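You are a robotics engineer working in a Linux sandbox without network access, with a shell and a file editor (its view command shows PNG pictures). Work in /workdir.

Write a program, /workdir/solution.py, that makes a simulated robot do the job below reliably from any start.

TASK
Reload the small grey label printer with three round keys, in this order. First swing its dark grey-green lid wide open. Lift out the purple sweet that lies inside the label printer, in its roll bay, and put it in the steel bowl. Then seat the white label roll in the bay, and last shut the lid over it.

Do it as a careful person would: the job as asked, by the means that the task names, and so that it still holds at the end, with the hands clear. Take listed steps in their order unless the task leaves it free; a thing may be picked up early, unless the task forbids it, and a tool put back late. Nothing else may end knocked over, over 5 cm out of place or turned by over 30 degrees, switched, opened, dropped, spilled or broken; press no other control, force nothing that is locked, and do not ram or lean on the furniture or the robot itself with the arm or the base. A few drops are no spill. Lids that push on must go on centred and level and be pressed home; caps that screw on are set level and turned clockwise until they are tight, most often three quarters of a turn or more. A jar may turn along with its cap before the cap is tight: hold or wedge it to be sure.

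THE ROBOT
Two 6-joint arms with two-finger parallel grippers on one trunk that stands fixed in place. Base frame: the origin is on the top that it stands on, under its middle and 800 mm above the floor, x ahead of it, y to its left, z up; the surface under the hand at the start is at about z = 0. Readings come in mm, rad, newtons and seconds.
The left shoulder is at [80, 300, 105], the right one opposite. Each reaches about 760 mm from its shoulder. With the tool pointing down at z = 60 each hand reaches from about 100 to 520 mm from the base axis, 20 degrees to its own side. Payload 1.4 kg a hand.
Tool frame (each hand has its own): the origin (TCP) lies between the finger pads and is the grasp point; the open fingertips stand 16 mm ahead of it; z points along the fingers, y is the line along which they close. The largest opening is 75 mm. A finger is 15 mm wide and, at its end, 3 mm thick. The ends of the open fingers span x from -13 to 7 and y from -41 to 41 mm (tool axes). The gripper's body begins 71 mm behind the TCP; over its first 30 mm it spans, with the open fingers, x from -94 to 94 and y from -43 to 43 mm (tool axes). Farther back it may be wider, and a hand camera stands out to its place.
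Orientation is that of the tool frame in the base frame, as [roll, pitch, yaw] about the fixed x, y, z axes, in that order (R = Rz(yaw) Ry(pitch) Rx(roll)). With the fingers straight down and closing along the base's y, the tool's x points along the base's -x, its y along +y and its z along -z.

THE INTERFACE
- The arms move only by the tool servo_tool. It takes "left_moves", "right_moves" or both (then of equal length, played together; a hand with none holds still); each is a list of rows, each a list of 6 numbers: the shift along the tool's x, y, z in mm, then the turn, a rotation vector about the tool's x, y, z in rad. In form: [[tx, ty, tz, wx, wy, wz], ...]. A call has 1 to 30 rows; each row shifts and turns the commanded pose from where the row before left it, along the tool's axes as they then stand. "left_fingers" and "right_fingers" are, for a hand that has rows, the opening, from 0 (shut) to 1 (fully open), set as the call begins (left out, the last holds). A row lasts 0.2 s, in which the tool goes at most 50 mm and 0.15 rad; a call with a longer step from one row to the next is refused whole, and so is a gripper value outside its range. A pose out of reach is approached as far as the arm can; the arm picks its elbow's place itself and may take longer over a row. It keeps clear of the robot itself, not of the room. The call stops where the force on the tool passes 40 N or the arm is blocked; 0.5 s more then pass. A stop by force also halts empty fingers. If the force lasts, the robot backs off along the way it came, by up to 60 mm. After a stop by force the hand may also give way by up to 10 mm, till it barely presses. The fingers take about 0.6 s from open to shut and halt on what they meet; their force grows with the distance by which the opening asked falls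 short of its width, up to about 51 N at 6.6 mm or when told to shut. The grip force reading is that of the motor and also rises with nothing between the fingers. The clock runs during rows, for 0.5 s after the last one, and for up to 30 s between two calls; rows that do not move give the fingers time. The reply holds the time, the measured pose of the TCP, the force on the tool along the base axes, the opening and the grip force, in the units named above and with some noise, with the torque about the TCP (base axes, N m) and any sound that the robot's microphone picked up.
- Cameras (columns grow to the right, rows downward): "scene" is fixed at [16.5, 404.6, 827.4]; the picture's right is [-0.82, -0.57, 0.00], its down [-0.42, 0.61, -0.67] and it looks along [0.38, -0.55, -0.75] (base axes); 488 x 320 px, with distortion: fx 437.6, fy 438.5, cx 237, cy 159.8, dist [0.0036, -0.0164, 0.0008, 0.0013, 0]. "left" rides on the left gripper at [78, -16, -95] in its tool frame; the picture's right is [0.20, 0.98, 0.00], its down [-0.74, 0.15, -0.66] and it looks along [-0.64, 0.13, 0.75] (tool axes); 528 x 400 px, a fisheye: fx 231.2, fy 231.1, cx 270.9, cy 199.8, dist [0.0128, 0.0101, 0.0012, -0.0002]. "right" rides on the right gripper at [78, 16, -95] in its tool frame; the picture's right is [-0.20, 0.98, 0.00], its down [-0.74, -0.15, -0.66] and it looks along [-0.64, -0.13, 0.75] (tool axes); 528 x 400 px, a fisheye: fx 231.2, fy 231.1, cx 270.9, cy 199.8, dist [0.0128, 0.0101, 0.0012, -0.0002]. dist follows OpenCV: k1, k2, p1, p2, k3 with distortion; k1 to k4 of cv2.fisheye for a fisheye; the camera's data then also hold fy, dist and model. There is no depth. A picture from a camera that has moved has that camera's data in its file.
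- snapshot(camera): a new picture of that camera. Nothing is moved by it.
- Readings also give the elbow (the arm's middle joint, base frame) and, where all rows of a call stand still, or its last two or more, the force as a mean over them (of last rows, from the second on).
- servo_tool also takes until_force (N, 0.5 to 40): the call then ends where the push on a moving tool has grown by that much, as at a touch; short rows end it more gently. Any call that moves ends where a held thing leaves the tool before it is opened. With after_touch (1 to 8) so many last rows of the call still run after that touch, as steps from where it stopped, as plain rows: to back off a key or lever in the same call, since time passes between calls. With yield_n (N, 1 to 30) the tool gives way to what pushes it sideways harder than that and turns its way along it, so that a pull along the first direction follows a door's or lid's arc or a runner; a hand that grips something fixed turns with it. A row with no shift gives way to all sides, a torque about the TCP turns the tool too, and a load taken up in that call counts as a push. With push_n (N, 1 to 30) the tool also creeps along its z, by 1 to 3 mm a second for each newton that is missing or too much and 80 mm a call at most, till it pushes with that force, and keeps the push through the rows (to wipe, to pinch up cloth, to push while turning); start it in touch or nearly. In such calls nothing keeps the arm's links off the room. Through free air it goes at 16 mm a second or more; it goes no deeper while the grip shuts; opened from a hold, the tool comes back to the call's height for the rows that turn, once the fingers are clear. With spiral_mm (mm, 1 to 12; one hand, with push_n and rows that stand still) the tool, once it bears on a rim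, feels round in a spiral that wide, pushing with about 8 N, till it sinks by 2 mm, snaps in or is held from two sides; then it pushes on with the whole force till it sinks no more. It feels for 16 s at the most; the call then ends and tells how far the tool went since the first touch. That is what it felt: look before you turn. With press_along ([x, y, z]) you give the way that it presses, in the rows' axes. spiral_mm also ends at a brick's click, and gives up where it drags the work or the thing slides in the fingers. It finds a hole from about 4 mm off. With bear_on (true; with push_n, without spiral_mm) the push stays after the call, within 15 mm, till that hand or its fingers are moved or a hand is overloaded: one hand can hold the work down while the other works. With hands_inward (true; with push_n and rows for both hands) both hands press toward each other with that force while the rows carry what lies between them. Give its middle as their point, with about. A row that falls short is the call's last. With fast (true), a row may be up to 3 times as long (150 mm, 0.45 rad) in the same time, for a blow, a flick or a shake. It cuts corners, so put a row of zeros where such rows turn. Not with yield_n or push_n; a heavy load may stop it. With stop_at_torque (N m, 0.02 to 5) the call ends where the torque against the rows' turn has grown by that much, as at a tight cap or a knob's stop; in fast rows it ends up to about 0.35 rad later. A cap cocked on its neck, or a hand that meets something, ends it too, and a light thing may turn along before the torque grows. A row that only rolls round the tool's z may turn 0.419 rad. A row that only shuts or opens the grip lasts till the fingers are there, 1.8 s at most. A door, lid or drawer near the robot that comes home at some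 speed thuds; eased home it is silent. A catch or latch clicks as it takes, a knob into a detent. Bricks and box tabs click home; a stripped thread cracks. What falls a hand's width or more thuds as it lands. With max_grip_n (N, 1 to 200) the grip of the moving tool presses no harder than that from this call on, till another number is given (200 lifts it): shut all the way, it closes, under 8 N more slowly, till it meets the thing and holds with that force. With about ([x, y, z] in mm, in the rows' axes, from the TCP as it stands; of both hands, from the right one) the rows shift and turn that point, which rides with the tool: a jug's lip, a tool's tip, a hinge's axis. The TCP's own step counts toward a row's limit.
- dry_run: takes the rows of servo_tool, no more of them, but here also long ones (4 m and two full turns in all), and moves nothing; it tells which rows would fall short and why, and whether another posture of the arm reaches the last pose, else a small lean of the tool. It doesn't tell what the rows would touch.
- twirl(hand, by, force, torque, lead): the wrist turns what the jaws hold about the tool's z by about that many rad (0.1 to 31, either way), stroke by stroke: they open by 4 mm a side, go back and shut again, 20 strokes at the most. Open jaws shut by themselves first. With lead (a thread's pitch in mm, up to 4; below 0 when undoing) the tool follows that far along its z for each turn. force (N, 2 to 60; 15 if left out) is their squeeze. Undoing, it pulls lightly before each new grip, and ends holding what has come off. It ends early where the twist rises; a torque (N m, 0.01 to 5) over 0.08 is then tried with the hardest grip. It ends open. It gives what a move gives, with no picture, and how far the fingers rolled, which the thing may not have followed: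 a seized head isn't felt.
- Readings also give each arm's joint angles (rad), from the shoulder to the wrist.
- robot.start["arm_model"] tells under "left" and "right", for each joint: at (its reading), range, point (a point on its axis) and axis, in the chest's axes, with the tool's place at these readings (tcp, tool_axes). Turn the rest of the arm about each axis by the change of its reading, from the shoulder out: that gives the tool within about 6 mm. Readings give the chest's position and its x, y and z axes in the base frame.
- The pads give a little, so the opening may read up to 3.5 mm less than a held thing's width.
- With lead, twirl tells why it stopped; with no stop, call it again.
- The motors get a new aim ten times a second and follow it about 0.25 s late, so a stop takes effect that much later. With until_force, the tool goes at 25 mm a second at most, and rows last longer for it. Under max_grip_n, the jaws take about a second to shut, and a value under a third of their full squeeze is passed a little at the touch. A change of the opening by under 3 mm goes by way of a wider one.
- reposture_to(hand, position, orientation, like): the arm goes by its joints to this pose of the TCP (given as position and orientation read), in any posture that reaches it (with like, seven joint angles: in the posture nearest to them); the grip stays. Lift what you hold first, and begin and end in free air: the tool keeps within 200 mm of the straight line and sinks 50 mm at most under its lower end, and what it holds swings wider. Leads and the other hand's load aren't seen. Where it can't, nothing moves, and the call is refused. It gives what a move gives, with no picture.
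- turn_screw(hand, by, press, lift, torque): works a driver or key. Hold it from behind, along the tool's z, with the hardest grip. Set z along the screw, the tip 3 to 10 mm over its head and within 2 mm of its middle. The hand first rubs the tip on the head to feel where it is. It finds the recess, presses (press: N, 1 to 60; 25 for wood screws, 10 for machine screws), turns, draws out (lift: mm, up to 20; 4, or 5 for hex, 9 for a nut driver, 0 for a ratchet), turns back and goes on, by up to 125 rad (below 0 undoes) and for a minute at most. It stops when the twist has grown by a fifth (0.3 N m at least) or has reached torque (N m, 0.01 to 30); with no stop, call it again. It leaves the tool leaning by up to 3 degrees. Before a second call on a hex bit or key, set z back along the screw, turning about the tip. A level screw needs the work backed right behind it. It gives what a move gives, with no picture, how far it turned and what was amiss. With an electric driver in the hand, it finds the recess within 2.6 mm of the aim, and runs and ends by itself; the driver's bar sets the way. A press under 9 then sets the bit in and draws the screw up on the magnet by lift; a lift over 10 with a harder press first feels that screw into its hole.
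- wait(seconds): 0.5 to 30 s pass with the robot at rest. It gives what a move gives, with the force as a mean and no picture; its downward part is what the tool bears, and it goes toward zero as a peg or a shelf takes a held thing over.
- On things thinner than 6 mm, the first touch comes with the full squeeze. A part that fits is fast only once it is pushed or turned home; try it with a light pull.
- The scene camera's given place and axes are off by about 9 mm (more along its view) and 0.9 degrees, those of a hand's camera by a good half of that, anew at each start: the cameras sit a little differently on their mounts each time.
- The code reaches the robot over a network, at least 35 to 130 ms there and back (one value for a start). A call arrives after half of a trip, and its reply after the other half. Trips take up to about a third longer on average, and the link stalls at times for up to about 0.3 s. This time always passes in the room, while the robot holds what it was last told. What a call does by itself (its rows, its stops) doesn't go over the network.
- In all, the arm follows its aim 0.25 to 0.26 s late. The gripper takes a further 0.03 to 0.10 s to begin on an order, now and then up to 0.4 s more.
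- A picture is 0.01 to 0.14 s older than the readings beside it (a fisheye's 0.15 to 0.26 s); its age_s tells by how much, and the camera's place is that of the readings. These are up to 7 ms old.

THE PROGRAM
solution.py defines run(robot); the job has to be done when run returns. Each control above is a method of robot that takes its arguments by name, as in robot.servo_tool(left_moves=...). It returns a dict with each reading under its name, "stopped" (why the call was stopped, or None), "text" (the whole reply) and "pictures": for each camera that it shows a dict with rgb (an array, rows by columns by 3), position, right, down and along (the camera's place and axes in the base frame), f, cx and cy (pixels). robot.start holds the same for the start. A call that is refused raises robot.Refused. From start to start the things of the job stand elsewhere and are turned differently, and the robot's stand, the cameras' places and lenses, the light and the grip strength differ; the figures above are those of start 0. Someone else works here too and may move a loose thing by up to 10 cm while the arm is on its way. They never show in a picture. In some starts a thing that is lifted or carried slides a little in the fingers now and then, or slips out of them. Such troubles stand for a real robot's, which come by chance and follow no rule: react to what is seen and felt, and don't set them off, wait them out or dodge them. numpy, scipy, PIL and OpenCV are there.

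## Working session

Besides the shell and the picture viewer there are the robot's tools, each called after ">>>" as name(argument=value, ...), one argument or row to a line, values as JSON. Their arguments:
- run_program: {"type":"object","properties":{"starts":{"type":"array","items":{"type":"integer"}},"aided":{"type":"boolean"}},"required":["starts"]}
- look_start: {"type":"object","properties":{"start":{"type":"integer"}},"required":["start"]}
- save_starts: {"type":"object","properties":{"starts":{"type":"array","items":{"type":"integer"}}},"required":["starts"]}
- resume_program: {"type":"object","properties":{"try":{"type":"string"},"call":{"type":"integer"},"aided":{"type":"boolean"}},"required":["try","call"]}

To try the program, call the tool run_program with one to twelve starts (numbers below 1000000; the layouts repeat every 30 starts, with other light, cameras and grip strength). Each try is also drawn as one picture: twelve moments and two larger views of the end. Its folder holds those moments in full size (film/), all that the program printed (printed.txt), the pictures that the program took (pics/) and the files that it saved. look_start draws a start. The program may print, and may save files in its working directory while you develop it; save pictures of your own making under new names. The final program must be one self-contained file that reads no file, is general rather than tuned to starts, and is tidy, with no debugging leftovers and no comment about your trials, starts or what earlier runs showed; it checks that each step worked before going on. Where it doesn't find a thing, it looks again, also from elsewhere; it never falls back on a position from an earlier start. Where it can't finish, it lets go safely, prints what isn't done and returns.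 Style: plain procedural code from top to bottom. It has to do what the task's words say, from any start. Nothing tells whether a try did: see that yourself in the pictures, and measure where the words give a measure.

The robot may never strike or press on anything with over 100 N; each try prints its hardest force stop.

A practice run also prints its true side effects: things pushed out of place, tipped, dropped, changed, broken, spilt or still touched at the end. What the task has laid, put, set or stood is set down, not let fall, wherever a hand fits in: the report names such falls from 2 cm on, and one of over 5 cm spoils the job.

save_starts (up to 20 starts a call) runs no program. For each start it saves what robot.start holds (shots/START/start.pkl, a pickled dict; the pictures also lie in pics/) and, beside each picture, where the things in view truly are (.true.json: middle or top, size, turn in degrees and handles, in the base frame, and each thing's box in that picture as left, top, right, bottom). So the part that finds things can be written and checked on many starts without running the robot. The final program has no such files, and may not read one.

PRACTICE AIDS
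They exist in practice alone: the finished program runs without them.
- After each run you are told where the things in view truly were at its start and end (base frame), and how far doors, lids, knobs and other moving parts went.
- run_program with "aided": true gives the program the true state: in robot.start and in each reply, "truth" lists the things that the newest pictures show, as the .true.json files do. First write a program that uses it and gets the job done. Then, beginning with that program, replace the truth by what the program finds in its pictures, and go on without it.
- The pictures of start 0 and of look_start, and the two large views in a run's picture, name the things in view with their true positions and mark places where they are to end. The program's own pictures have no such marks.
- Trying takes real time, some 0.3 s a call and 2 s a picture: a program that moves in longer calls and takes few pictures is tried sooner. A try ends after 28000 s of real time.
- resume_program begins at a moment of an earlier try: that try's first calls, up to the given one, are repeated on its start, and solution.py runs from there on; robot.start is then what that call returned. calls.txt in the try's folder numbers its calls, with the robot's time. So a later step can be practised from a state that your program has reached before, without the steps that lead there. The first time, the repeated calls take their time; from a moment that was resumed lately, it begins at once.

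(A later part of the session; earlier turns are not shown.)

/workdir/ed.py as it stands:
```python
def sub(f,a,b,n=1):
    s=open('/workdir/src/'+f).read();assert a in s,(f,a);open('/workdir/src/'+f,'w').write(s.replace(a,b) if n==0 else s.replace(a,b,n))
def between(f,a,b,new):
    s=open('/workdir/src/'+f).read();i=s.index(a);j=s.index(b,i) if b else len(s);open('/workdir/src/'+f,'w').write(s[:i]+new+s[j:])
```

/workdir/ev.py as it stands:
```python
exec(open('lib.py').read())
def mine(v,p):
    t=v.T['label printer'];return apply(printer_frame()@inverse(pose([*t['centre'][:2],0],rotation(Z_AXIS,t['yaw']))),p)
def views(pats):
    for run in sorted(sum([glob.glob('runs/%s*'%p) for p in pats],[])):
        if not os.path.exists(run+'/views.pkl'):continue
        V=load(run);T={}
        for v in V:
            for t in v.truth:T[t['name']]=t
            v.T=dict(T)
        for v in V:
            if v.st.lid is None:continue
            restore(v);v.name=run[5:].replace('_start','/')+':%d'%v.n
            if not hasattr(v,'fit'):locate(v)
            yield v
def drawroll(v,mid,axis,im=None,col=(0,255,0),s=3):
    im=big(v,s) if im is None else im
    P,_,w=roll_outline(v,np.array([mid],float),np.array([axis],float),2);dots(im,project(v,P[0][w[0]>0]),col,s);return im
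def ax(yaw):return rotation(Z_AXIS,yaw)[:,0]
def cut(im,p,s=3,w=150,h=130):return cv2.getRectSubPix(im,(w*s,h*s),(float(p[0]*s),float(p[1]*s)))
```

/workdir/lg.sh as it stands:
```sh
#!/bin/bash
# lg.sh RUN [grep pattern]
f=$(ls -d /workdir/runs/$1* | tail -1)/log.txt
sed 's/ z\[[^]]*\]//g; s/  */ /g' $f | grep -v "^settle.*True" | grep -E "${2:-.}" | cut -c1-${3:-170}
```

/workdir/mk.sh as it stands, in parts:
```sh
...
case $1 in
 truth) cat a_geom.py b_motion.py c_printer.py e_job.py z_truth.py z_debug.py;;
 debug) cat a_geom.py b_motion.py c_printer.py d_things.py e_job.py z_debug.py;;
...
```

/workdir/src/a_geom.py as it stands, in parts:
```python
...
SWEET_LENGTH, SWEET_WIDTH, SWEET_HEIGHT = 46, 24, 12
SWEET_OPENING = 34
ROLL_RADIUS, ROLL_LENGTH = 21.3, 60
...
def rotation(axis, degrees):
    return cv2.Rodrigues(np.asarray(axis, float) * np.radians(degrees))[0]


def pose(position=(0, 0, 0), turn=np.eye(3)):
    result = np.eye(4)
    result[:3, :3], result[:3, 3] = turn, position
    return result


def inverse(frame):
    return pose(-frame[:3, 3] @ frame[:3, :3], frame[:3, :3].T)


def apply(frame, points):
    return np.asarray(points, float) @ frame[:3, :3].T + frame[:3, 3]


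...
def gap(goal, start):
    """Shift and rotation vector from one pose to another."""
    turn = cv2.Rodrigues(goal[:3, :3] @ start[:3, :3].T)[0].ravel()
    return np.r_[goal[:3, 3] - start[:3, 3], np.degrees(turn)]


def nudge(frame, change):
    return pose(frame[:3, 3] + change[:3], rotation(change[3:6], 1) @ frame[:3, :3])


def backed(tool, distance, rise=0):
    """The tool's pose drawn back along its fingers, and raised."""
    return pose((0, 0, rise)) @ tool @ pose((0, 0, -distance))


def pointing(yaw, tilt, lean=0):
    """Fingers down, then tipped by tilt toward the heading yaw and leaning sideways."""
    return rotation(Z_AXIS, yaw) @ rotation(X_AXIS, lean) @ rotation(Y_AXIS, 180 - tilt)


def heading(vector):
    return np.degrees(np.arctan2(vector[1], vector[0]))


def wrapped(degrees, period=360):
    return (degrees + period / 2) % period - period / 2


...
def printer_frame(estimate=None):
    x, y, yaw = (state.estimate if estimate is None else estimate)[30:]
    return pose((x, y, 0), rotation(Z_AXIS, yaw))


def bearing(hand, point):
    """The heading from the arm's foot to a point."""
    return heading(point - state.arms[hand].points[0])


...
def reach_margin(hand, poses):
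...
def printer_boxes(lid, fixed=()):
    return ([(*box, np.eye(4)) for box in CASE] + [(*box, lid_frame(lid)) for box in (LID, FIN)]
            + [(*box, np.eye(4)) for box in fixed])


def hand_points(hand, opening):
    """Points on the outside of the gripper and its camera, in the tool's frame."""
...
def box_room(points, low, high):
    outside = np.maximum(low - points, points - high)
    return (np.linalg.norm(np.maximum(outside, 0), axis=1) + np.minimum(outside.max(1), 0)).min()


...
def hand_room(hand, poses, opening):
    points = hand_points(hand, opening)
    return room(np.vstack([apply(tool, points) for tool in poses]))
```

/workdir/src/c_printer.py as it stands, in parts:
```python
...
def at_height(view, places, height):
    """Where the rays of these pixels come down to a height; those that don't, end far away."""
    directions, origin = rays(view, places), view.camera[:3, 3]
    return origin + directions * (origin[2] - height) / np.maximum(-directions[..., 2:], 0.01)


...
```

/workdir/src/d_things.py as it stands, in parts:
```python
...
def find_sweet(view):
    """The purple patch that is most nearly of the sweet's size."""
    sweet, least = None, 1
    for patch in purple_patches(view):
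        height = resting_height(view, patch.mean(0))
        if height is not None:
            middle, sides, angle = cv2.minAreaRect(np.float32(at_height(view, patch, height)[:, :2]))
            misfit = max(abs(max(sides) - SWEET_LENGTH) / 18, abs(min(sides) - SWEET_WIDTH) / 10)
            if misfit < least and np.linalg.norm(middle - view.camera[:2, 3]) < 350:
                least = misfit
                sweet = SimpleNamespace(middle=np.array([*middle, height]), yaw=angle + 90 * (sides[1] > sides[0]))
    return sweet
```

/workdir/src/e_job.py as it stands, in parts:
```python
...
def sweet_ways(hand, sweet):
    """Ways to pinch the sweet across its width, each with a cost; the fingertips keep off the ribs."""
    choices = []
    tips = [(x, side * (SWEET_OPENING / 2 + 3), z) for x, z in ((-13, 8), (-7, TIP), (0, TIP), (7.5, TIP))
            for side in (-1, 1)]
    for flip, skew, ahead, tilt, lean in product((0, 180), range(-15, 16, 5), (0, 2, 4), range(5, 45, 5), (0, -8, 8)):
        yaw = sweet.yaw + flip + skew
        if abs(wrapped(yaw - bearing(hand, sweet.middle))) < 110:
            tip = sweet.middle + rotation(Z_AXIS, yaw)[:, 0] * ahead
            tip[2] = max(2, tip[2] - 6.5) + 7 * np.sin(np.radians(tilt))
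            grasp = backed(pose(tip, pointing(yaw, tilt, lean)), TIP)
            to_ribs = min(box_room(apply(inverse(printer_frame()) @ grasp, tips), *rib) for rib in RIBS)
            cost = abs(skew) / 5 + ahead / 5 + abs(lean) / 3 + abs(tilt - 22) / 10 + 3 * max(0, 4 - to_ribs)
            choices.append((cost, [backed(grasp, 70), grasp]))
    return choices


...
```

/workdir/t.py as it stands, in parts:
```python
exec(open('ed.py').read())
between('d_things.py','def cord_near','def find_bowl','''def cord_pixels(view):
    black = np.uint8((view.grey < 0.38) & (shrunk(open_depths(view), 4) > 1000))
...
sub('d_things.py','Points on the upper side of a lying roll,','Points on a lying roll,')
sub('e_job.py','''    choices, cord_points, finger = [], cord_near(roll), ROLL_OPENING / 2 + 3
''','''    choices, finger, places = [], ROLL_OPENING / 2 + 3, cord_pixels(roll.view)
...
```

>>> resume_program(
  try="016_start90",
  call=65,
  aided=true,
)

```text
start 90: the program ran to its end; ended at 117 s after 8 calls; force stops 0; side effects: stray purple is still touched; picture: runs/018_start90/film.png
truly, at the start (base frame, mm): lid of the label printer middle [306.0, -22.0, 92.0], turned to -0.0 degrees (shut 0.0, open 105.0); steel mixing bowl middle [540.0, 159.0, 40.0], turned 66.0 degrees; label roll middle [245.0, -178.0, 21.0], turned 84.0 degrees; purple tub lid middle [370.0, 430.0, 64.0], turned -90.0 degrees; label printer cord middle [363.0, -221.0, 9.0]; label printer plug middle [518.0, -248.0, 21.0], turned -129.0 degrees; tub with the purple lid middle [370.0, 430.0, 33.0], turned -90.0 degrees; green tub lid middle [230.0, 430.0, 64.0], turned -90.0 degrees; tub with the green lid middle [230.0, 430.0, 33.0], turned -90.0 degrees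; shop scale middle [370.0, -530.0, 210.0], turned -90.0 degrees; power key of the label printer middle [258.0, 68.0, 89.0], slid to -0.0 (shut 0.0, open 2.0); green sweets key of the label printer middle [234.0, 39.0, 89.0], slid to -0.0 (shut 0.0, open 2.0); sweet scoop middle [300.0, 565.0, 21.0], turned 2.0 degrees; label printer middle [267.0, 11.0, 44.0], turned -130.0 degrees; purple sweets key of the label printer middle [210.0, 9.0, 89.0], slid to -0.0 (shut 0.0, open 2.0); tongs middle [326.0, 690.0, 15.0], turned 0.0 degrees
truly, at the end (base frame, mm): lid of the label printer middle [364.0, -72.0, 147.0], turned to 102.6 degrees (shut 0.0, open 105.0); purple sweet middle [285.0, -12.0, 115.0], turned -99.0 degrees; steel mixing bowl middle [540.0, 159.0, 40.0], turned 66.0 degrees; label roll middle [245.0, -178.0, 21.0], turned 84.0 degrees; roll bay of the label printer top [304.0, -21.0, 39.0], turned -130.0 degrees; green sweets key of the label printer middle [234.0, 38.0, 89.0], slid to -0.0 (shut 0.0, open 2.0); purple sweets key of the label printer middle [210.0, 9.0, 89.0], slid to -0.0 (shut 0.0, open 2.0); power key of the label printer middle [259.0, 67.0, 89.0], slid to -0.0 (shut 0.0, open 2.0); label printer middle [267.0, 10.0, 44.0], turned -130.0 degrees; label printer cord middle [362.0, -222.0, 9.0]; label printer plug middle [518.0, -248.0, 21.0], turned -129.0 degrees; shop scale middle [370.0, -530.0, 210.0], turned -90.0 degrees; green tub lid middle [230.0, 430.0, 64.0], turned -90.0 degrees
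truly, parts that move: lid of the label printer turns from 0 (shut) to 105 (open) degrees: -0 at the start, -0 to 102.6 on the way, 102.6 at the end; power key of the label printer slides from 0 (shut) to 2 (open) mm: -0 at the start, -0 to -0 on the way, -0 at the end; green sweets key of the label printer slides from 0 (shut) to 2 (open) mm: -0 at the start, -0 to -0 on the way, -0 at the end; purple sweets key of the label printer slides from 0 (shut) to 2 (open) mm: -0 at the start, -0 to -0 on the way, -0 at the end
110.2 23.3 [(array([ 0.6,  9.2, 16.2]), -98.0)] None
112.4 23.3 [(array([ 0.8,  8.4, 16.6]), -98.0)] None
114.5 23.3 [(array([ 0.8,  8.4, 16.7]), -99.0)] None
116.7 23.3 [(array([ 0.8,  8.4, 16.7]), -99.0)] None
```

```bash
cd /workdir; ls runs/018_start90/pics; cat > solution.py <<'E'
import numpy as np
from scipy.spatial.transform import Rotation
def run(robot):
    for k in range(10):
        r=robot.snapshot(camera='left')
        R=Rotation.from_euler('xyz',r['left_orientation']).as_matrix() if 'left_orientation' in r else None
        s=robot.servo_tool(left_moves=[[0,0,0,0,0,0]]*2)
        R=Rotation.from_euler('xyz',s['left_orientation']).as_matrix()
        t=[t for t in r.get('truth',[]) if t['name']=='purple sweet']
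        print(s['clock'],s['left_gripper_width'],[(np.round((np.array(x['centre'])-s['left_position'])@R,1),x['yaw']) for x in t],s['stopped'])
        if s['left_gripper_width']<15:break
        d=np.array([-1,1,0.])*18
        s=robot.servo_tool(left_moves=[list(d@R)+[0,0,0]]*4+[list(-d@R)+[0,0,0]]*4+[[0]*6]*2)
        if s['stopped']:print(s['stopped'])
E
```

```text
082_left.json
082_left.png
084_left.json
084_left.png
086_left.json
086_left.png
089_left.json
089_left.png
```

>>> resume_program(
  try="016_start94",
  call=65,
  aided=true,
)

```text
start 94: the program ran to its end; ended at 147 s after 30 calls; force stops 0; side effects: stray purple is still touched; picture: runs/019_start94/film.png
truly, at the start (base frame, mm): lid of the label printer middle [306.0, -22.0, 92.0], turned to -0.0 degrees (shut 0.0, open 105.0); steel mixing bowl middle [558.0, 122.0, 40.0], turned -58.0 degrees; label roll middle [82.0, -97.0, 21.0], turned 11.0 degrees; label printer cord middle [363.0, -221.0, 9.0]; purple tub lid middle [370.0, 430.0, 64.0], turned -90.0 degrees; label printer plug middle [518.0, -248.0, 21.0], turned -129.0 degrees; tub with the purple lid middle [370.0, 430.0, 33.0], turned -90.0 degrees; green tub lid middle [230.0, 430.0, 64.0], turned -90.0 degrees; shop scale middle [370.0, -530.0, 210.0], turned -90.0 degrees; tub with the green lid middle [230.0, 430.0, 33.0], turned -90.0 degrees; power key of the label printer middle [258.0, 68.0, 89.0], slid to -0.0 (shut 0.0, open 2.0); green sweets key of the label printer middle [234.0, 39.0, 89.0], slid to -0.0 (shut 0.0, open 2.0); sweet scoop middle [300.0, 565.0, 21.0], turned 2.0 degrees; label printer middle [267.0, 11.0, 44.0], turned -130.0 degrees; purple sweets key of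 the label printer middle [210.0, 9.0, 89.0], slid to -0.0 (shut 0.0, open 2.0); tongs middle [326.0, 690.0, 15.0], turned 0.0 degrees
truly, at the end (base frame, mm): lid of the label printer middle [365.0, -71.0, 147.0], turned to 102.8 degrees (shut 0.0, open 105.0); purple sweet middle [283.0, -10.0, 113.0], turned -101.0 degrees; steel mixing bowl middle [558.0, 122.0, 40.0], turned -58.0 degrees; label roll middle [82.0, -97.0, 21.0], turned 11.0 degrees; roll bay of the label printer top [305.0, -21.0, 39.0], turned -130.0 degrees; green sweets key of the label printer middle [234.0, 39.0, 89.0], slid to -0.0 (shut 0.0, open 2.0); purple sweets key of the label printer middle [210.0, 9.0, 89.0], slid to -0.0 (shut 0.0, open 2.0); power key of the label printer middle [258.0, 68.0, 89.0], slid to -0.0 (shut 0.0, open 2.0); label printer middle [267.0, 11.0, 44.0], turned -130.0 degrees; label printer cord middle [363.0, -221.0, 9.0]; label printer plug middle [518.0, -248.0, 21.0], turned -129.0 degrees; shop scale middle [370.0, -530.0, 210.0], turned -90.0 degrees; green tub lid middle [230.0, 430.0, 64.0], turned -90.0 degrees
truly, parts that move: lid of the label printer turns from 0 (shut) to 105 (open) degrees: -0 at the start, -0 to 102.9 on the way, 102.8 at the end; power key of the label printer slides from 0 (shut) to 2 (open) mm: -0 at the start, -0 to -0 on the way, -0 at the end; green sweets key of the label printer slides from 0 (shut) to 2 (open) mm: -0 at the start, -0 to -0 on the way, -0 at the end; purple sweets key of the label printer slides from 0 (shut) to 2 (open) mm: -0 at the start, -0 to -0 on the way, -0 at the end
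110.8 23.4 [(array([ 2.8, -0.2, 12.5]), -100.0)] None
114.5 22.0 [(array([ 3.6, -1.1, 11.7]), -100.0)] None
118.2 22.0 [(array([ 3.5, -1.1, 12.2]), -100.0)] None
121.9 22.0 [(array([ 3.6, -1.3, 11.6]), -101.0)] None
125.6 22.0 [(array([ 3.8, -1.3, 12.1]), -101.0)] None
129.3 22.0 [(array([ 3.6, -1. , 11.2]), -101.0)] None
133.0 22.0 [(array([ 3.6, -1.6, 11.6]), -101.0)] None
136.7 22.0 [(array([ 3.6, -1.3, 12.1]), -101.0)] None
140.4 22.0 [(array([ 3.8, -1.4, 12. ]), -101.0)] None
144.1 22.0 [(array([ 4. , -1.3, 11. ]), -101.0)] None
```

```bash
cd /workdir; cat > t2.py <<'E'
import cv2,glob,numpy as np
ims=[]
for r,ks in (('018_start90',(0,1,3)),('019_start94',(0,1,9))):
    fs=sorted(glob.glob('runs/%s/pics/*left.png'%r))
    for k in ks:
        im=cv2.imread(fs[k]);im=((im/255.)**.7*255).astype(np.uint8)
        im=cv2.resize(im[130:240,235:355],None,fx=5,fy=5,interpolation=cv2.INTER_CUBIC);cv2.putText(im,r+' %d'%k,(5,20),0,.6,(0,0,255),2);ims.append(im)
cv2.imwrite('m.png',np.vstack([np.hstack(ims[:3]),np.hstack(ims[3:])]))
E
python3 t2.py
```

```text
(no output)
```

View /workdir/m.png

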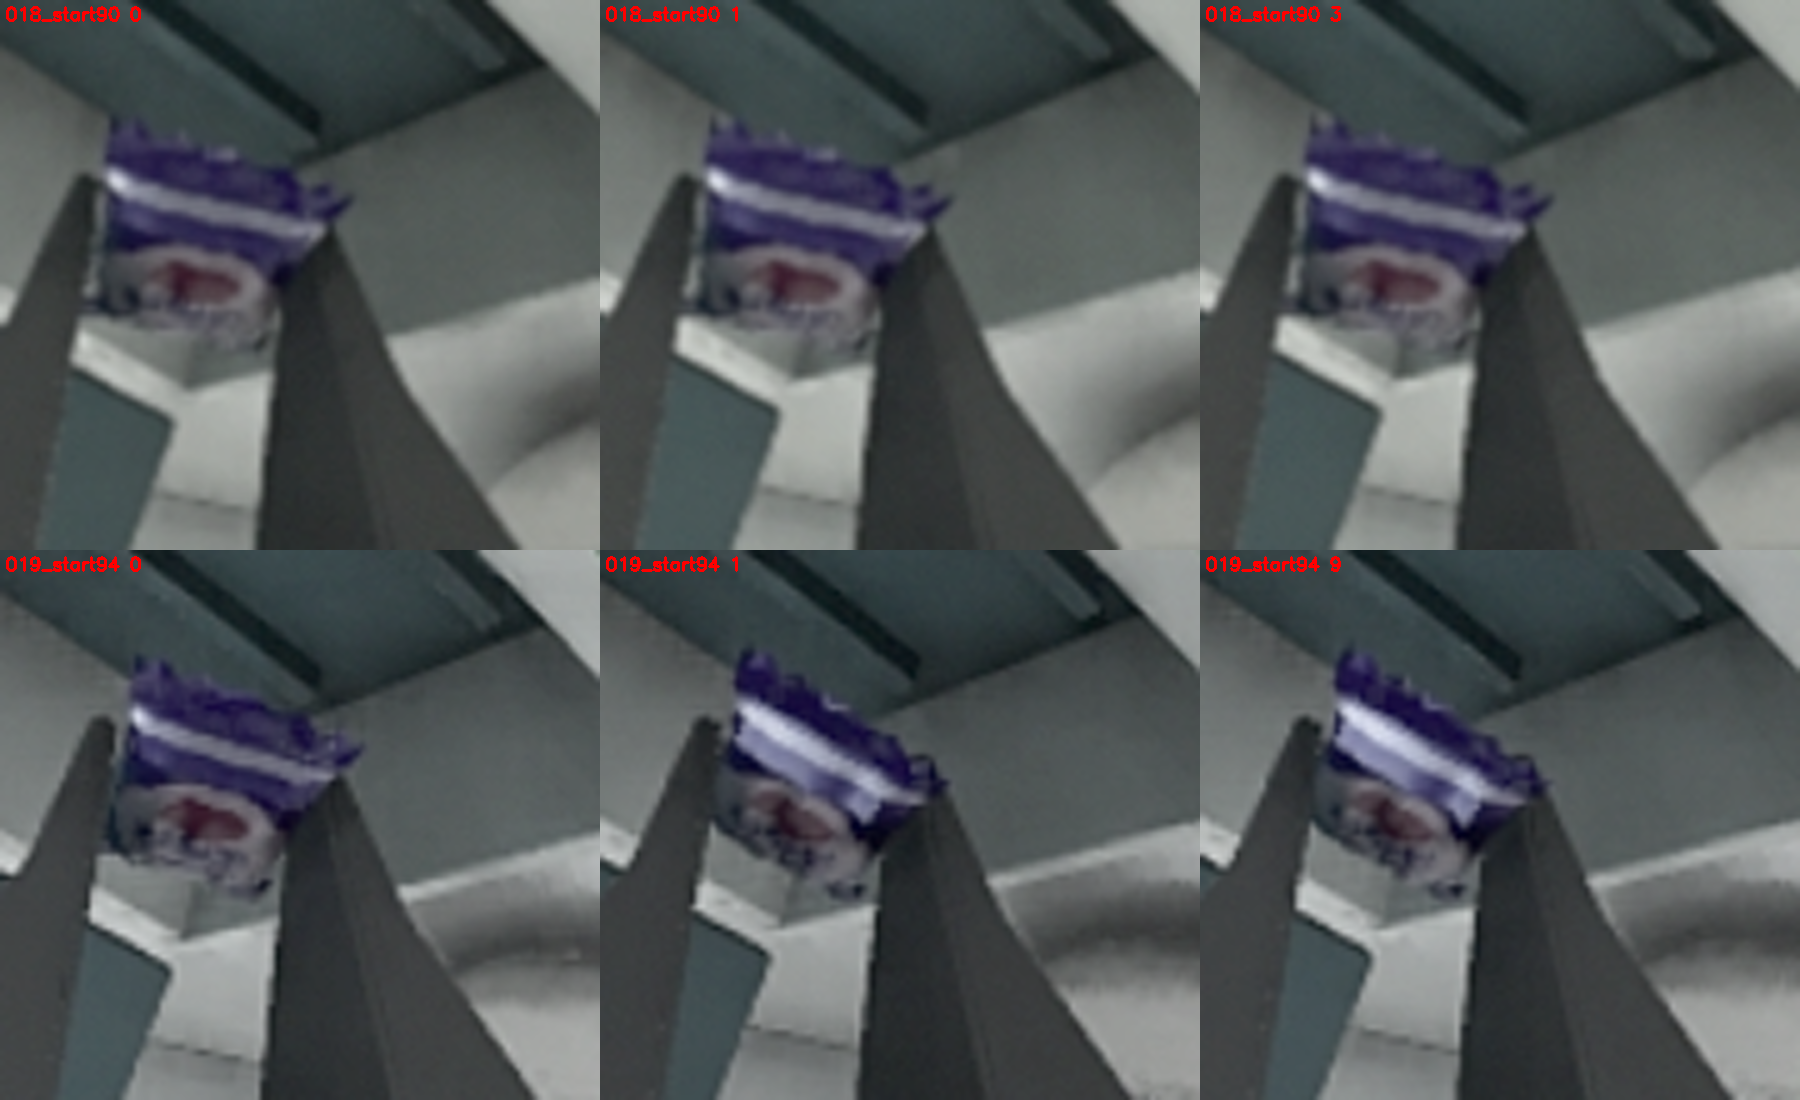

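```bash
cd /workdir; cat > t3.py <<'E'
exec(open('ev.py').read())
def ways2(hand,sweet):
    out=[]
    tips = [(x, side * (SWEET_OPENING / 2 + 3), z) for x, z in ((-13, 8), (-7, TIP), (0, TIP), (7.5, TIP)) for side in (-1, 1)]
    for flip, skew, ahead, tilt, lean in product((0, 180), range(-15, 16, 5), (0, 2, 4,6), range(5, 45, 5), (0, -8, 8)):
        yaw = sweet.yaw + flip + skew
        if abs(wrapped(yaw - bearing(hand, sweet.middle))) < 110:
            tip = sweet.middle + rotation(Z_AXIS, yaw)[:, 0] * ahead
            tip[2] = max(2, tip[2] - 6.5) + 7 * np.sin(np.radians(tilt))
            grasp = backed(pose(tip, pointing(yaw, tilt, lean)), TIP)
            to_ribs = min(box_room(apply(inverse(printer_frame()) @ grasp, tips), *rib) for rib in RIBS)
            way=[backed(grasp, 70), grasp]
            between = [nudge(end, gap(start, end) / 3) for start, end in zip(way, way[1:])]
            sp=hand_room(hand,way+between,34)
            cost = abs(skew) / 5 + ahead / 5 + abs(lean) / 3 + abs(tilt - 22) / 10 + 3 * max(0, 4 - to_ribs)
            if sp>1:out.append((round(cost-min(sp,12),1),skew,ahead,tilt,lean,round(to_ribs,1),round(sp,1),way))
    return sorted(out,key=lambda o:o[0])
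for v in views(['016_start90','016_start99','016_start106','016_start107']):
    if 'approach' in v.by and 'move_sweet' in v.by:
        s=find_sweet(v);print(v.name,s.middle,s.yaw,state.lid)
        o=ways2(v.hand,s)
        for sel in (lambda x:True,lambda x:x[4]==0,lambda x:x[4]==0 and x[2]>=4):
            n=0
            for x in o:
                if sel(x):
                    m=reach_margin(v.hand,x[-1])
                    if m>0.04:
                        print('  ',[float(a) for a in x[:-1]],round(m,2));n+=1
                        if n==3:break
            print('   --')
E
OMP_NUM_THREADS=1 python3 t3.py
```

```text
016/106:12 [ 301.5 -124.2   49. ] 179.3358917236328 102.56844447071295
   [-2.8, -15.0, 2.0, 25.0, 0.0, 4.2, 6.5] 0.22
   [-2.8, -15.0, 6.0, 25.0, -8.0, 4.5, 10.0] 0.44
   [-2.3, -10.0, 6.0, 25.0, -8.0, 4.2, 8.5] 0.41
   --
   [-2.8, -15.0, 2.0, 25.0, 0.0, 4.2, 6.5] 0.22
   [-0.4, -10.0, 4.0, 30.0, 0.0, 3.5, 5.4] 0.3
   [0.0, -15.0, 0.0, 25.0, 0.0, 2.4, 8.2] 0.23
   --
   [-0.4, -10.0, 4.0, 30.0, 0.0, 3.5, 5.4] 0.3
   [0.5, -15.0, 4.0, 25.0, 0.0, 3.6, 4.7] 0.22
   [0.5, -15.0, 4.0, 30.0, 0.0, 4.4, 4.1] 0.37
   --
016/107:12 [305.4  28.2  49. ] 179.94318389892578 104.83678180546511
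   [-4.5, -15.0, 0.0, 25.0, 0.0, 3.8, 8.4] 0.6
   [-3.4, -15.0, 6.0, 25.0, -8.0, 4.2, 10.6] 0.72
   [-3.2, -10.0, 6.0, 25.0, -8.0, 4.1, 9.4] 0.7
   --
   [-4.5, -15.0, 0.0, 25.0, 0.0, 3.8, 8.4] 0.6
   [-0.9, -15.0, 2.0, 25.0, 0.0, 3.3, 6.7] 0.6
   [-0.7, -10.0, 0.0, 25.0, 0.0, 2.5, 7.3] 0.57
   --
   [0.7, 0.0, 4.0, 30.0, 0.0, 2.5, 5.4] 0.56
   [1.1, -5.0, 6.0, 30.0, 0.0, 2.5, 6.4] 0.61
   [1.5, -5.0, 4.0, 30.0, 0.0, 2.5, 5.6] 0.61
   --
016/90:12 [304.9 -23.7  49. ] 0.3136012852191925 102.50617328873209
   [-3.4, -10.0, 4.0, 25.0, -8.0, 4.2, 9.2] 0.67
   [-3.1, -15.0, 2.0, 25.0, -8.0, 4.9, 9.5] 0.69
   [-2.3, -15.0, 4.0, 25.0, -8.0, 4.2, 9.1] 0.69
   --
   [-2.0, -15.0, 0.0, 25.0, 0.0, 4.3, 5.3] 0.55
   [-1.7, -10.0, 0.0, 30.0, 0.0, 3.9, 4.8] 0.6
   [-0.3, -15.0, 0.0, 30.0, 0.0, 5.0, 4.1] 0.65
   --
   [1.3, 0.0, 4.0, 30.0, 0.0, 2.3, 5.3] 0.48
   [1.6, -5.0, 4.0, 30.0, 0.0, 2.5, 5.5] 0.54
   [2.2, -10.0, 4.0, 30.0, 0.0, 2.5, 5.9] 0.6
   --
016/99:12 [304.8 -21.4  49. ] 0.4832121431827545 104.85598602773791
   [-5.1, -15.0, 0.0, 25.0, 0.0, 4.1, 8.4] 0.56
   [-3.6, -15.0, 6.0, 25.0, -8.0, 4.2, 10.7] 0.7
   [-3.4, -10.0, 6.0, 25.0, -8.0, 4.0, 9.6] 0.68
   --
   [-5.1, -15.0, 0.0, 25.0, 0.0, 4.1, 8.4] 0.56
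   [-1.5, -10.0, 0.0, 25.0, 0.0, 2.9, 7.2] 0.52
   [-1.0, 0.0, 4.0, 30.0, 0.0, 2.5, 7.1] 0.49
   --
   [-1.0, 0.0, 4.0, 30.0, 0.0, 2.5, 7.1] 0.49
   [-0.9, -5.0, 6.0, 30.0, 0.0, 2.5, 8.4] 0.55
   [-0.3, -5.0, 4.0, 30.0, 0.0, 2.5, 7.4] 0.55
   --
```

```bash
cd /workdir; cat > t3.py <<'E'
exec(open('ev.py').read())
def who(hand,tools,op):
    P=hand_points(hand,op);best=(99,)
    for k,t in enumerate(tools):
        L=apply(inverse(printer_frame())@t,P)
        for j,(low,high,_,fr) in enumerate(printer_boxes(state.lid,[KEYS])[1:]):
            Q=apply(inverse(fr),L);o=np.maximum(low-Q,Q-high);d=np.linalg.norm(np.maximum(o,0),axis=1)+np.minimum(o.max(1),0)
            if d.min()<best[0]:best=(round(d.min(),1),k,j+1,P[d.argmin()].round().tolist())
    return best
def ways2(hand,sweet,op):
    out=[]
    tips = [(x, side * (op / 2 + 3), z) for x, z in ((-13, 8), (-7, TIP), (0, TIP), (7.5, TIP)) for side in (-1, 1)]
    for flip, skew, ahead, tilt, lean in product((0, 180), range(-15, 16, 5), (0, 2, 4,6), range(5, 45, 3), (0,)):
        yaw = sweet.yaw + flip + skew
        if abs(wrapped(yaw - bearing(hand, sweet.middle))) < 110:
            tip = sweet.middle + rotation(Z_AXIS, yaw)[:, 0] * ahead
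            tip[2] = max(2, tip[2] - 6.5) + 7 * np.sin(np.radians(tilt))
            grasp = backed(pose(tip, pointing(yaw, tilt, lean)), TIP)
            to_ribs = min(box_room(apply(inverse(printer_frame()) @ grasp, tips), *rib) for rib in RIBS)
            way=[backed(grasp, 70), grasp]
            between = [nudge(end, gap(start, end) / 3) for start, end in zip(way, way[1:])]
            sp=hand_room(hand,way+between,op)
            cost = abs(skew) / 5 + abs(ahead-4) + abs(tilt - 22) / 10 + 3 * max(0, 4 - to_ribs)
            if sp>1:out.append((round(cost-min(sp,12),1),skew,ahead,tilt,round(to_ribs,1),round(sp,1),way))
    return sorted(out,key=lambda o:o[0])
for v in views(['016_start90','016_start99','016_start106','016_start107']):
    if 'approach' in v.by and 'move_sweet' in v.by:
        s=find_sweet(v);print(v.name,s.middle,s.yaw,state.lid,apply(inverse(printer_frame()),s.middle))
        for op in (34,31):
            n=0
            for x in ways2(v.hand,s,op):
                    m=reach_margin(v.hand,x[-1])
                    if m>0.04:
                        print('  ',op,[float(a) for a in x[:-1]],round(m,2),who(v.hand,x[-1],op));n+=1
                        if n==3:break
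E
OMP_NUM_THREADS=1 python3 t3.py; for r in runs/01[4-7]*; do grep -m2 "^find_sweet" $r/log.txt | tail -1 | sed 's/  */ /g'; done
```

```text
016/106:12 [ 301.5 -124.2   49. ] 179.3358917236328 102.56844447071295 [ 2.6 47.9 49. ]
   34 [-2.8, -15.0, 2.0, 26.0, 4.2, 8.2] 0.25 (np.float64(8.2), 1, 2, [10.0, -37.0, -43.0])
   34 [-2.5, -15.0, 4.0, 26.0, 3.8, 6.5] 0.25 (np.float64(6.5), 1, 6, [-94.0, -45.0, -55.0])
   34 [-2.5, -15.0, 4.0, 29.0, 4.2, 6.2] 0.34 (np.float64(6.2), 1, 1, [88.0, 0.0, -88.0])
   31 [-4.0, -10.0, 4.0, 29.0, 3.9, 7.0] 0.27 (np.float64(7.0), 1, 2, [10.0, -36.0, -43.0])
   31 [-3.1, -15.0, 4.0, 26.0, 4.4, 6.5] 0.25 (np.float64(6.5), 1, 6, [-94.0, -45.0, -55.0])
   31 [-2.9, -15.0, 2.0, 26.0, 4.9, 8.3] 0.25 (np.float64(8.3), 1, 6, [-94.0, -45.0, -55.0])
016/107:12 [305.4  28.2  49. ] 179.94318389892578 104.83678180546511 [ 1.4 49.7 49. ]
   34 [-1.5, -15.0, 2.0, 26.0, 3.4, 8.6] 0.62 (np.float64(8.6), 1, 6, [-94.0, -45.0, -55.0])
   34 [-0.3, 0.0, 4.0, 29.0, 2.3, 6.1] 0.55 (np.float64(6.1), 1, 2, [10.0, -37.0, -43.0])
   34 [-0.2, -15.0, 0.0, 26.0, 3.8, 8.1] 0.62 (np.float64(8.1), 1, 2, [10.0, -37.0, -43.0])
   31 [-3.2, -15.0, 2.0, 26.0, 4.0, 8.6] 0.62 (np.float64(8.6), 1, 6, [-94.0, -45.0, -55.0])
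   31 [-1.6, -15.0, 0.0, 26.0, 4.5, 9.0] 0.62 (np.float64(9.0), 1, 2, [10.0, -36.0, -43.0])
   31 [-1.1, 0.0, 4.0, 29.0, 2.3, 6.9] 0.55 (np.float64(6.9), 1, 2, [10.0, -36.0, -43.0])
016/90:12 [304.9 -23.7  49. ] 0.3136012852191925 102.50617328873209 [ 1.6 50.7 49. ]
   34 [-0.2, 0.0, 4.0, 29.0, 2.3, 6.0] 0.47 (np.float64(6.0), 1, 2, [10.0, -37.0, -43.0])
   34 [0.3, -15.0, 0.0, 26.0, 4.4, 7.1] 0.57 (np.float64(7.1), 1, 6, [-94.0, -45.0, -55.0])
   34 [0.6, -5.0, 4.0, 29.0, 2.3, 6.2] 0.53 (np.float64(6.2), 1, 2, [10.0, -37.0, -43.0])
   31 [-0.8, 0.0, 4.0, 29.0, 2.3, 6.6] 0.47 (np.float64(6.6), 1, 6, [-94.0, -45.0, -55.0])
   31 [-0.3, 0.0, 4.0, 32.0, 2.9, 4.5] 0.51 (np.float64(4.5), 1, 2, [10.0, -36.0, -43.0])
   31 [-0.1, -5.0, 4.0, 29.0, 2.3, 7.0] 0.53 (np.float64(7.0), 1, 6, [-94.0, -45.0, -55.0])
016/99:12 [304.8 -21.4  49. ] 0.4832121431827545 104.85598602773791 [-1.  49.9 49. ]
   34 [-2.5, -15.0, 0.0, 26.0, 4.2, 9.9] 0.58 (np.float64(9.9), 1, 2, [10.0, -37.0, -43.0])
   34 [-2.0, 0.0, 4.0, 29.0, 2.3, 7.9] 0.48 (np.float64(7.9), 1, 2, [10.0, -37.0, -43.0])
   34 [-1.4, 0.0, 4.0, 32.0, 2.9, 5.6] 0.51 (np.float64(5.6), 1, 2, [10.0, -37.0, -43.0])
   31 [-3.0, 0.0, 4.0, 29.0, 2.3, 8.8] 0.48 (np.float64(8.8), 1, 2, [10.0, -36.0, -43.0])
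   31 [-2.9, -15.0, 2.0, 26.0, 3.9, 8.5] 0.58 (np.float64(8.5), 1, 6, [-94.0, -45.0, -55.0])
   31 [-2.8, -15.0, 0.0, 26.0, 4.8, 10.2] 0.58 (np.float64(10.2), 1, 6, [-94.0, -45.0, -55.0])
find_sweet -> middle=[306.2 -19.8 49. ] yaw=1.1 TRUE [305.1 -18.7 49. ] -90.0 
find_sweet -> middle=[305.5 -22.1 49. ] yaw=1.5 TRUE [303.9 -21.2 49. ] -90.0 
find_sweet -> middle=[307.7 28.4 49. ] yaw=0.9 TRUE [306.1 29.1 49. ] -90.0 
find_sweet -> middle=[303.6 27.7 49. ] yaw=0.5 TRUE [302.6 27.5 49. ] -90.0 
find_sweet -> middle=[306.4 -19.8 49. ] yaw=0.0 TRUE [305.3 -19. 49. ] -90.0 
find_sweet -> middle=[305.1 -21.4 49. ] yaw=0.4 TRUE [303. -20.9 49. ] -90.0 
find_sweet -> middle=[306.2 28. 49. ] yaw=178.9 TRUE [305.4 29.2 49. ] -90.0 
find_sweet -> middle=[302.4 27.6 49. ] yaw=1.0 TRUE [302.4 28.5 49. ] -90.0 
find_sweet -> middle=[305.2 -23.2 49. ] yaw=179.8 TRUE [302.6 -21.7 49. ] -90.0 
find_sweet -> middle=[ 301.5 -124.2 49. ] yaw=179.3 TRUE [ 301.2 -123.4 49. ] -90.0 
find_sweet -> middle=[305.4 28.2 49. ] yaw=179.9 TRUE [303.8 27.4 49. ] -90.0 
find_sweet -> middle=[ 304.2 -122.9 49. ] yaw=0.0 TRUE [ 303.3 -121.9 49. ] -90.0 
find_sweet -> middle=[304.9 -23.7 49. ] yaw=0.3 TRUE [303.4 -22.6 49. ] -90.0 
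find_sweet -> middle=[306.5 -73.2 49. ] yaw=1.7 TRUE [304.9 -72.3 49. ] -90.0 
find_sweet -> middle=[305.4 -20.6 49. ] yaw=0.8 TRUE [304.1 -20.2 49. ] -90.0 
find_sweet -> middle=[304.8 -21.4 49. ] yaw=0.5 TRUE [304. -20.8 49. ] -90.0 
find_sweet -> middle=[306.4 -22.1 49. ] yaw=0.5 TRUE [304.9 -21.5 49. ] -90.0 
find_sweet -> middle=[304.2 -20.6 49. ] yaw=0.5 TRUE [303.6 -19.6 49. ] -90.0 
```

```bash
cd /workdir; python3 - <<'E'
exec(open('ed.py').read())
sub('a_geom.py','SWEET_OPENING = 34','SWEET_OPENING = 32')
sub('e_job.py','''"""Ways to pinch the sweet across its width, each with a cost; the fingertips keep off the ribs."""''','''"""Ways to pinch the sweet across its width, each with a cost. Its edges are thin, so the pinch has to be
    square and deep; the fingertips keep off the ribs."""''')
sub('e_job.py','range(-15, 16, 5), (0, 2, 4), range(5, 45, 5), (0, -8, 8))','range(-15, 16, 5), (1, 3, 5), range(5, 45, 3), (0, -8, 8))')
sub('e_job.py','cost = abs(skew) / 5 + ahead / 5 + abs(lean) / 3 + abs(tilt - 22) / 10 + 3 * max(0, 4 - to_ribs)','cost = abs(skew) / 5 + abs(ahead - 4) / 2 + 2 * abs(lean) + abs(tilt - 22) / 10 + 3 * max(0, 4 - to_ribs)')
sub('d_things.py','cv2.minAreaRect(np.float32(at_height(view, patch, height)[:, :2]))','cv2.minAreaRect(np.float32(at_height(view, patch, height + 1.5)[:, :2]))')
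E
cat > t3.py <<'E'
exec(open('ev.py').read())
for v in views(['016','015']):
    if 'approach' in v.by and 'move_sweet' in v.by:
        s=find_sweet(v);ranked=[]
        for cost,way in sweet_ways(v.hand,s):
            between = [nudge(end, gap(start, end) / 3) for start, end in zip(way, way[1:])]
            sp=hand_room(v.hand,way+between,SWEET_OPENING)
            if sp>1:ranked.append((cost-min(sp,12),len(ranked),sp,cost,way))
        for c,_,sp,cost,way in sorted(ranked):
            if reach_margin(v.hand,way)>.04:
                g=way[1];print(v.name,'err',s.middle-mine(v,v.T['purple sweet']['centre']),'room %.1f cost %.1f'%(sp,cost),'skew %.0f tilt %.0f lean %.0f'%(wrapped(heading(g[:3,1])-90-s.yaw,180),np.degrees(np.arccos(-g[2,2])),np.degrees(g[2,1])),apply(inverse(g),s.middle));break
E
OMP_NUM_THREADS=1 python3 t3.py; ls runs/015_start74/film; ./lg.sh 015_start74 . 150 | sed -n '/under_cord/,/^pick_up/p' | head -40
```

```text
015/74:12 err [-0.6 -0.2  0. ] room 8.3 cost 4.9 skew -15 tilt 26 lean 0 [-0.6  0.  12.5]
015/75:12 err [1.8 0.  0. ] room 8.2 cost 5.7 skew -5 tilt 32 lean 0 [ 2.8  0.  11. ]
015/78:12 err [-0.5 -1.9  0. ] room 8.2 cost 4.9 skew -15 tilt 26 lean 0 [-0.6 -0.  12.5]
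015/89:12 err [-4.3 -2.4  0. ] room 7.7 cost 3.9 skew -15 tilt 26 lean 0 [ 1.2  0.  11.6]
016/103:13 err [ 1.1 -2.9  0. ] room 7.0 cost 5.6 skew -15 tilt 26 lean 0 [-0.6  0.  12.5]
016/106:12 err [-4.8 -1.4  0. ] room 8.5 cost 4.0 skew -15 tilt 26 lean 0 [ 1.2  0.  11.6]
016/107:12 err [-2.6 -0.7  0. ] room 9.0 cost 3.9 skew -15 tilt 26 lean 0 [ 1.2 -0.  11.6]
016/109:12 err [-2.2 -1.8  0. ] room 7.9 cost 3.9 skew -15 tilt 26 lean 0 [ 1.2  0.  11.6]
016/90:12 err [-0.8 -2.5  0. ] room 7.7 cost 4.9 skew -15 tilt 26 lean 0 [-0.6 -0.  12.5]
016/91:12 err [-0.  -1.6  0. ] room 6.9 cost 4.7 skew -10 tilt 29 lean 0 [-0.6 -0.  12.8]
016/94:12 err [-0.4 -1.2  0. ] room 8.1 cost 4.9 skew -15 tilt 26 lean 0 [-0.6  0.  12.5]
016/94:14 err [ 0.5 -1.1  2. ] room 3.9 cost 0.6 skew 0 tilt 23 lean 0 [ 1.3  0.  11.4]
016/99:12 err [-0.8 -1.1  0. ] room 10.2 cost 4.9 skew -15 tilt 26 lean 0 [-0.6  0.  12.5]
00_0s.png
01_20s.png
02_38s.png
03_57s.png
04_80s.png
05_99s.png
06_110s.png
07_134s.png
08_167s.png
09_202s.png
10_240s.png
11_275s.png
under_cord -> True 
under_cord -> True 
set_fingers right 62 -> True t130.4 e[-1. 0.4 1. -0. -0.3 0.3] F[1. 0. 0.] w61.7/0 
travel right P[ 344.5 -247.3 97.8] [5 P[ 373.2 -231.6 26.8]] 40 -> True t139.9 e[-1.2 -1.3 0.3 0.1 0.1 0. ] F[2. 1. 2.] w61.7/0 
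go_to_best -> [5 P[ 380.1 -230.1 29.8]] (2.2s)
 view 17 right ['seat_roll', 'free_roll', 'approach'] t 139.9 lid true 102.7
find_roll -> middle=[ 310.4 -210.6 21.3] yaw=127.2 s0.44 TRUE [ 310.8 -208. 22. ] -54.0 (4.2s)
slide right [2 P[ 348. -244.5 52.8]] -> True t145.8 e[-1.9 0.5 -0.3 0. 0.2 0.2] F[-0. 0. 2.] w61.7/0 
slide right [1 P[ 348. -244.5 52.8]] -> True t146.7 e[ 1.2 0.6 0.6 -0.1 0.1 0.1] F[-3. 0. -0.] w61.7/0 
slide right [1 P[ 348. -244.5 52.8]] -> True t147.5 e[-0. 0.3 -0.3 -0. 0.2 -0. ] F[1. 2. 1.] w61.7/0 
slide right [3 P[ 322.5 -226.5 27.8]] 6 -> True t150.3 e[ 2. -3.2 0.6 -0.6 -0.3 0.2] F[ 4. -1. 0.] w61.7/0 
slide right [1 P[ 322.5 -226.5 27.8]] -> True t151.1 e[-1.4 -0.7 0.5 -0.7 -0.1 0.2] F[ 2. -2. -0.] w61.7/0 
set_fingers right 0 25 -> True t153.9 e[-4.4 -3.7 0.2 -0.8 0.8 -0.1] F[-3. -2. -1.] w43.1/22 
slide right [3 P[ 382.3 -225. 27.8]] 5 -> True t157.5 e[-4.5 -3.4 0.9 -1. 1. -0.4] F[-2. -1. 1.] w42.8/21 
set_fingers right 62 -> True t158.8 e[-4.3 -2.8 0.7 -0.9 1.1 0.1] F[-1. -1. 0.] w62.3/1 
slide right [1 P[ 378.4 -227.5 103.7]] -> True t160.6 e[ 0.3 2.7 -1.1 0.3 -0.1 0.1] F[ 1. -0. -0.] w62.1/0 
free_roll -> None (7.5s)
set_fingers right 75 -> True t161.8 e[ 0.3 3.2 -0.9 0.4 -0.1 0.2] F[ 1. 0. -1.] w75.0/0 
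travel right P[ 328.8 -236.6 141. ] -> True t167.2 e[-0.2 -0.6 0.2 -0. 0.1 0.5] F[2. 0. 2.] w75.0/0 
 view 18 right ['locate_roll', 'confirmed', 'sightings'] t 167.2 lid true 103.3
find_roll -> middle=[ 363.7 -207.4 21.3] yaw=125.2 s0.51 TRUE [ 361.8 -205.2 21. ] -58.0 (3.5s)
travel right P[ 372.4 -207.1 120.9] -> True t173.2 e[ 1.5 -1.9 -0.5 -0. -0.3 0.2] F[-4. -2. -2.] w75.0/0 
 view 19 right ['seat_roll', 'locate_roll', 'confirmed'] t 173.2 lid true 103.3
find_roll -> middle=[ 358.9 -205.7 21.3] yaw=123.6 s0.60 TRUE [ 361.8 -205.2 21. ] -58.0 (4.0s)
under_cord -> False 
set_fingers right 62 -> True t178.6 e[ 1.8 -1.9 -0.4 0.1 -0.3 0.2] F[-3. -1. -1.] w62.1/0 
travel right P[ 366.2 -216.7 96.6] [2 P[ 352.8 -208.7 24.7]] 40 -> True t185.3 e[-0.4 -1.2 -0.6 -0.2 0.5 -0.2] F[3. 0. 1.] w62.1/0 
go_to_best -> [2 P[ 359.5 -206.6 27.7]] 
 view 20 right ['run', 'seat_roll', 'approach'] t 185.3 lid true 103.3
find_roll -> middle=[ 362.8 -205. 21.3] yaw=121.2 s0.57 TRUE [ 361.8 -205.2 21. ] -58.0 (4.0s)
under_cord -> False 
slide right [2 P[ 365.9 -210.1 55.3]] -> True t191.0 e[ 0.2 -0.3 1.4 -0.1 -0.2 0.3] F[-2. -1. 0.] w62.1/0 
slide right [1 P[ 365.9 -210.1 55.3]] -> True t191.9 e[-0.9 -0.6 -0.2 -0.1 -0.1 0.3] F[ 1. -0. 2.] w62.1/0 
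slide right [1 P[ 365.9 -210.1 55.3]] -> True t192.7 e[-0.2 -0.6 -1. 0.1 0. 0. ] F[-3. -1. -0.] w62.1/0 
slide right [1 P[ 365.9 -210.1 55.3]] -> True t193.5 e[ 1.2 -0.1 1. 0.2 -0.2 -0. ] F[-2. -0. -1.] w62.1/0 
slide right [1 P[ 363.4 -206. 27.7]] 8 -> True t194.9 e[-2.7 -2.3 2.1 -0.4 0.9 -0. ] F[ 1. -1. 3.] w62.1/0 
set_fingers right 0 25 -> True t197.9 e[-4.3 -6.5 1.4 -1.9 1.1 -0.1] F[-2. -4. 1.] w42.3/23 
slide right [2 P[ 368.8 -214.9 101.8]] 10 -> True t200.1 e[ 1.5 0.9 -0.5 -0.1 0.3 -0.4] F[-0. 1. -2.] w42.3/22 
pick_up -> P[-3.3 0. 8.5] 
```

```bash
cd /workdir; python3 - <<'E'
import cv2,glob,numpy as np
rows=[]
for r in ('015_start74','015_start75'):
    fs=sorted(glob.glob('runs/%s/film/*.png'%r));ims=[]
    for f in (fs[0],fs[7],fs[8],fs[9],fs[10]):
        im=cv2.imread(f);h,w=im.shape[:2];im=im[int(h*.42):,int(w*.3):int(w*.78)];im=cv2.resize(im,(380,300));cv2.putText(im,f.split('/')[-1],(5,20),0,.6,(0,0,255),2);ims.append(im)
    rows.append(np.hstack(ims))
cv2.imwrite('m.png',np.vstack(rows))
E
cat > t4.py <<'E'
exec(open('ev.py').read())
for run in ('015_start74','015_start75','015_start78','015_start89'):
    last=None
    for v in views([run]):
        t=[x for x in v.truth if x['name']=='label printer plug']
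        if t and (last is None or abs(t[0]['yaw']-last)>1):
            last=t[0]['yaw'];print(v.name,v.clock,v.by[-2:],t[0]['centre'],last)
E
OMP_NUM_THREADS=1 python3 t4.py
```

```text
015/74:1 9.8 ['survey', 'calibrate'] [518.0, -248.0, 21.0] -129.0
015/74:18 167.2 ['confirmed', 'sightings'] [538.0, -285.0, 21.0] -162.0
015/75:1 10.0 ['survey', 'calibrate'] [518.0, -247.0, 21.0] -129.0
015/75:18 162.8 ['confirmed', 'sightings'] [522.0, -270.0, 21.0] -158.0
015/78:1 9.7 ['survey', 'calibrate'] [518.0, -198.0, 21.0] -129.0
015/78:18 157.8 ['confirmed', 'sightings'] [513.0, -195.0, 20.0] -127.0
015/89:1 9.8 ['survey', 'calibrate'] [517.0, -197.0, 21.0] -129.0
```

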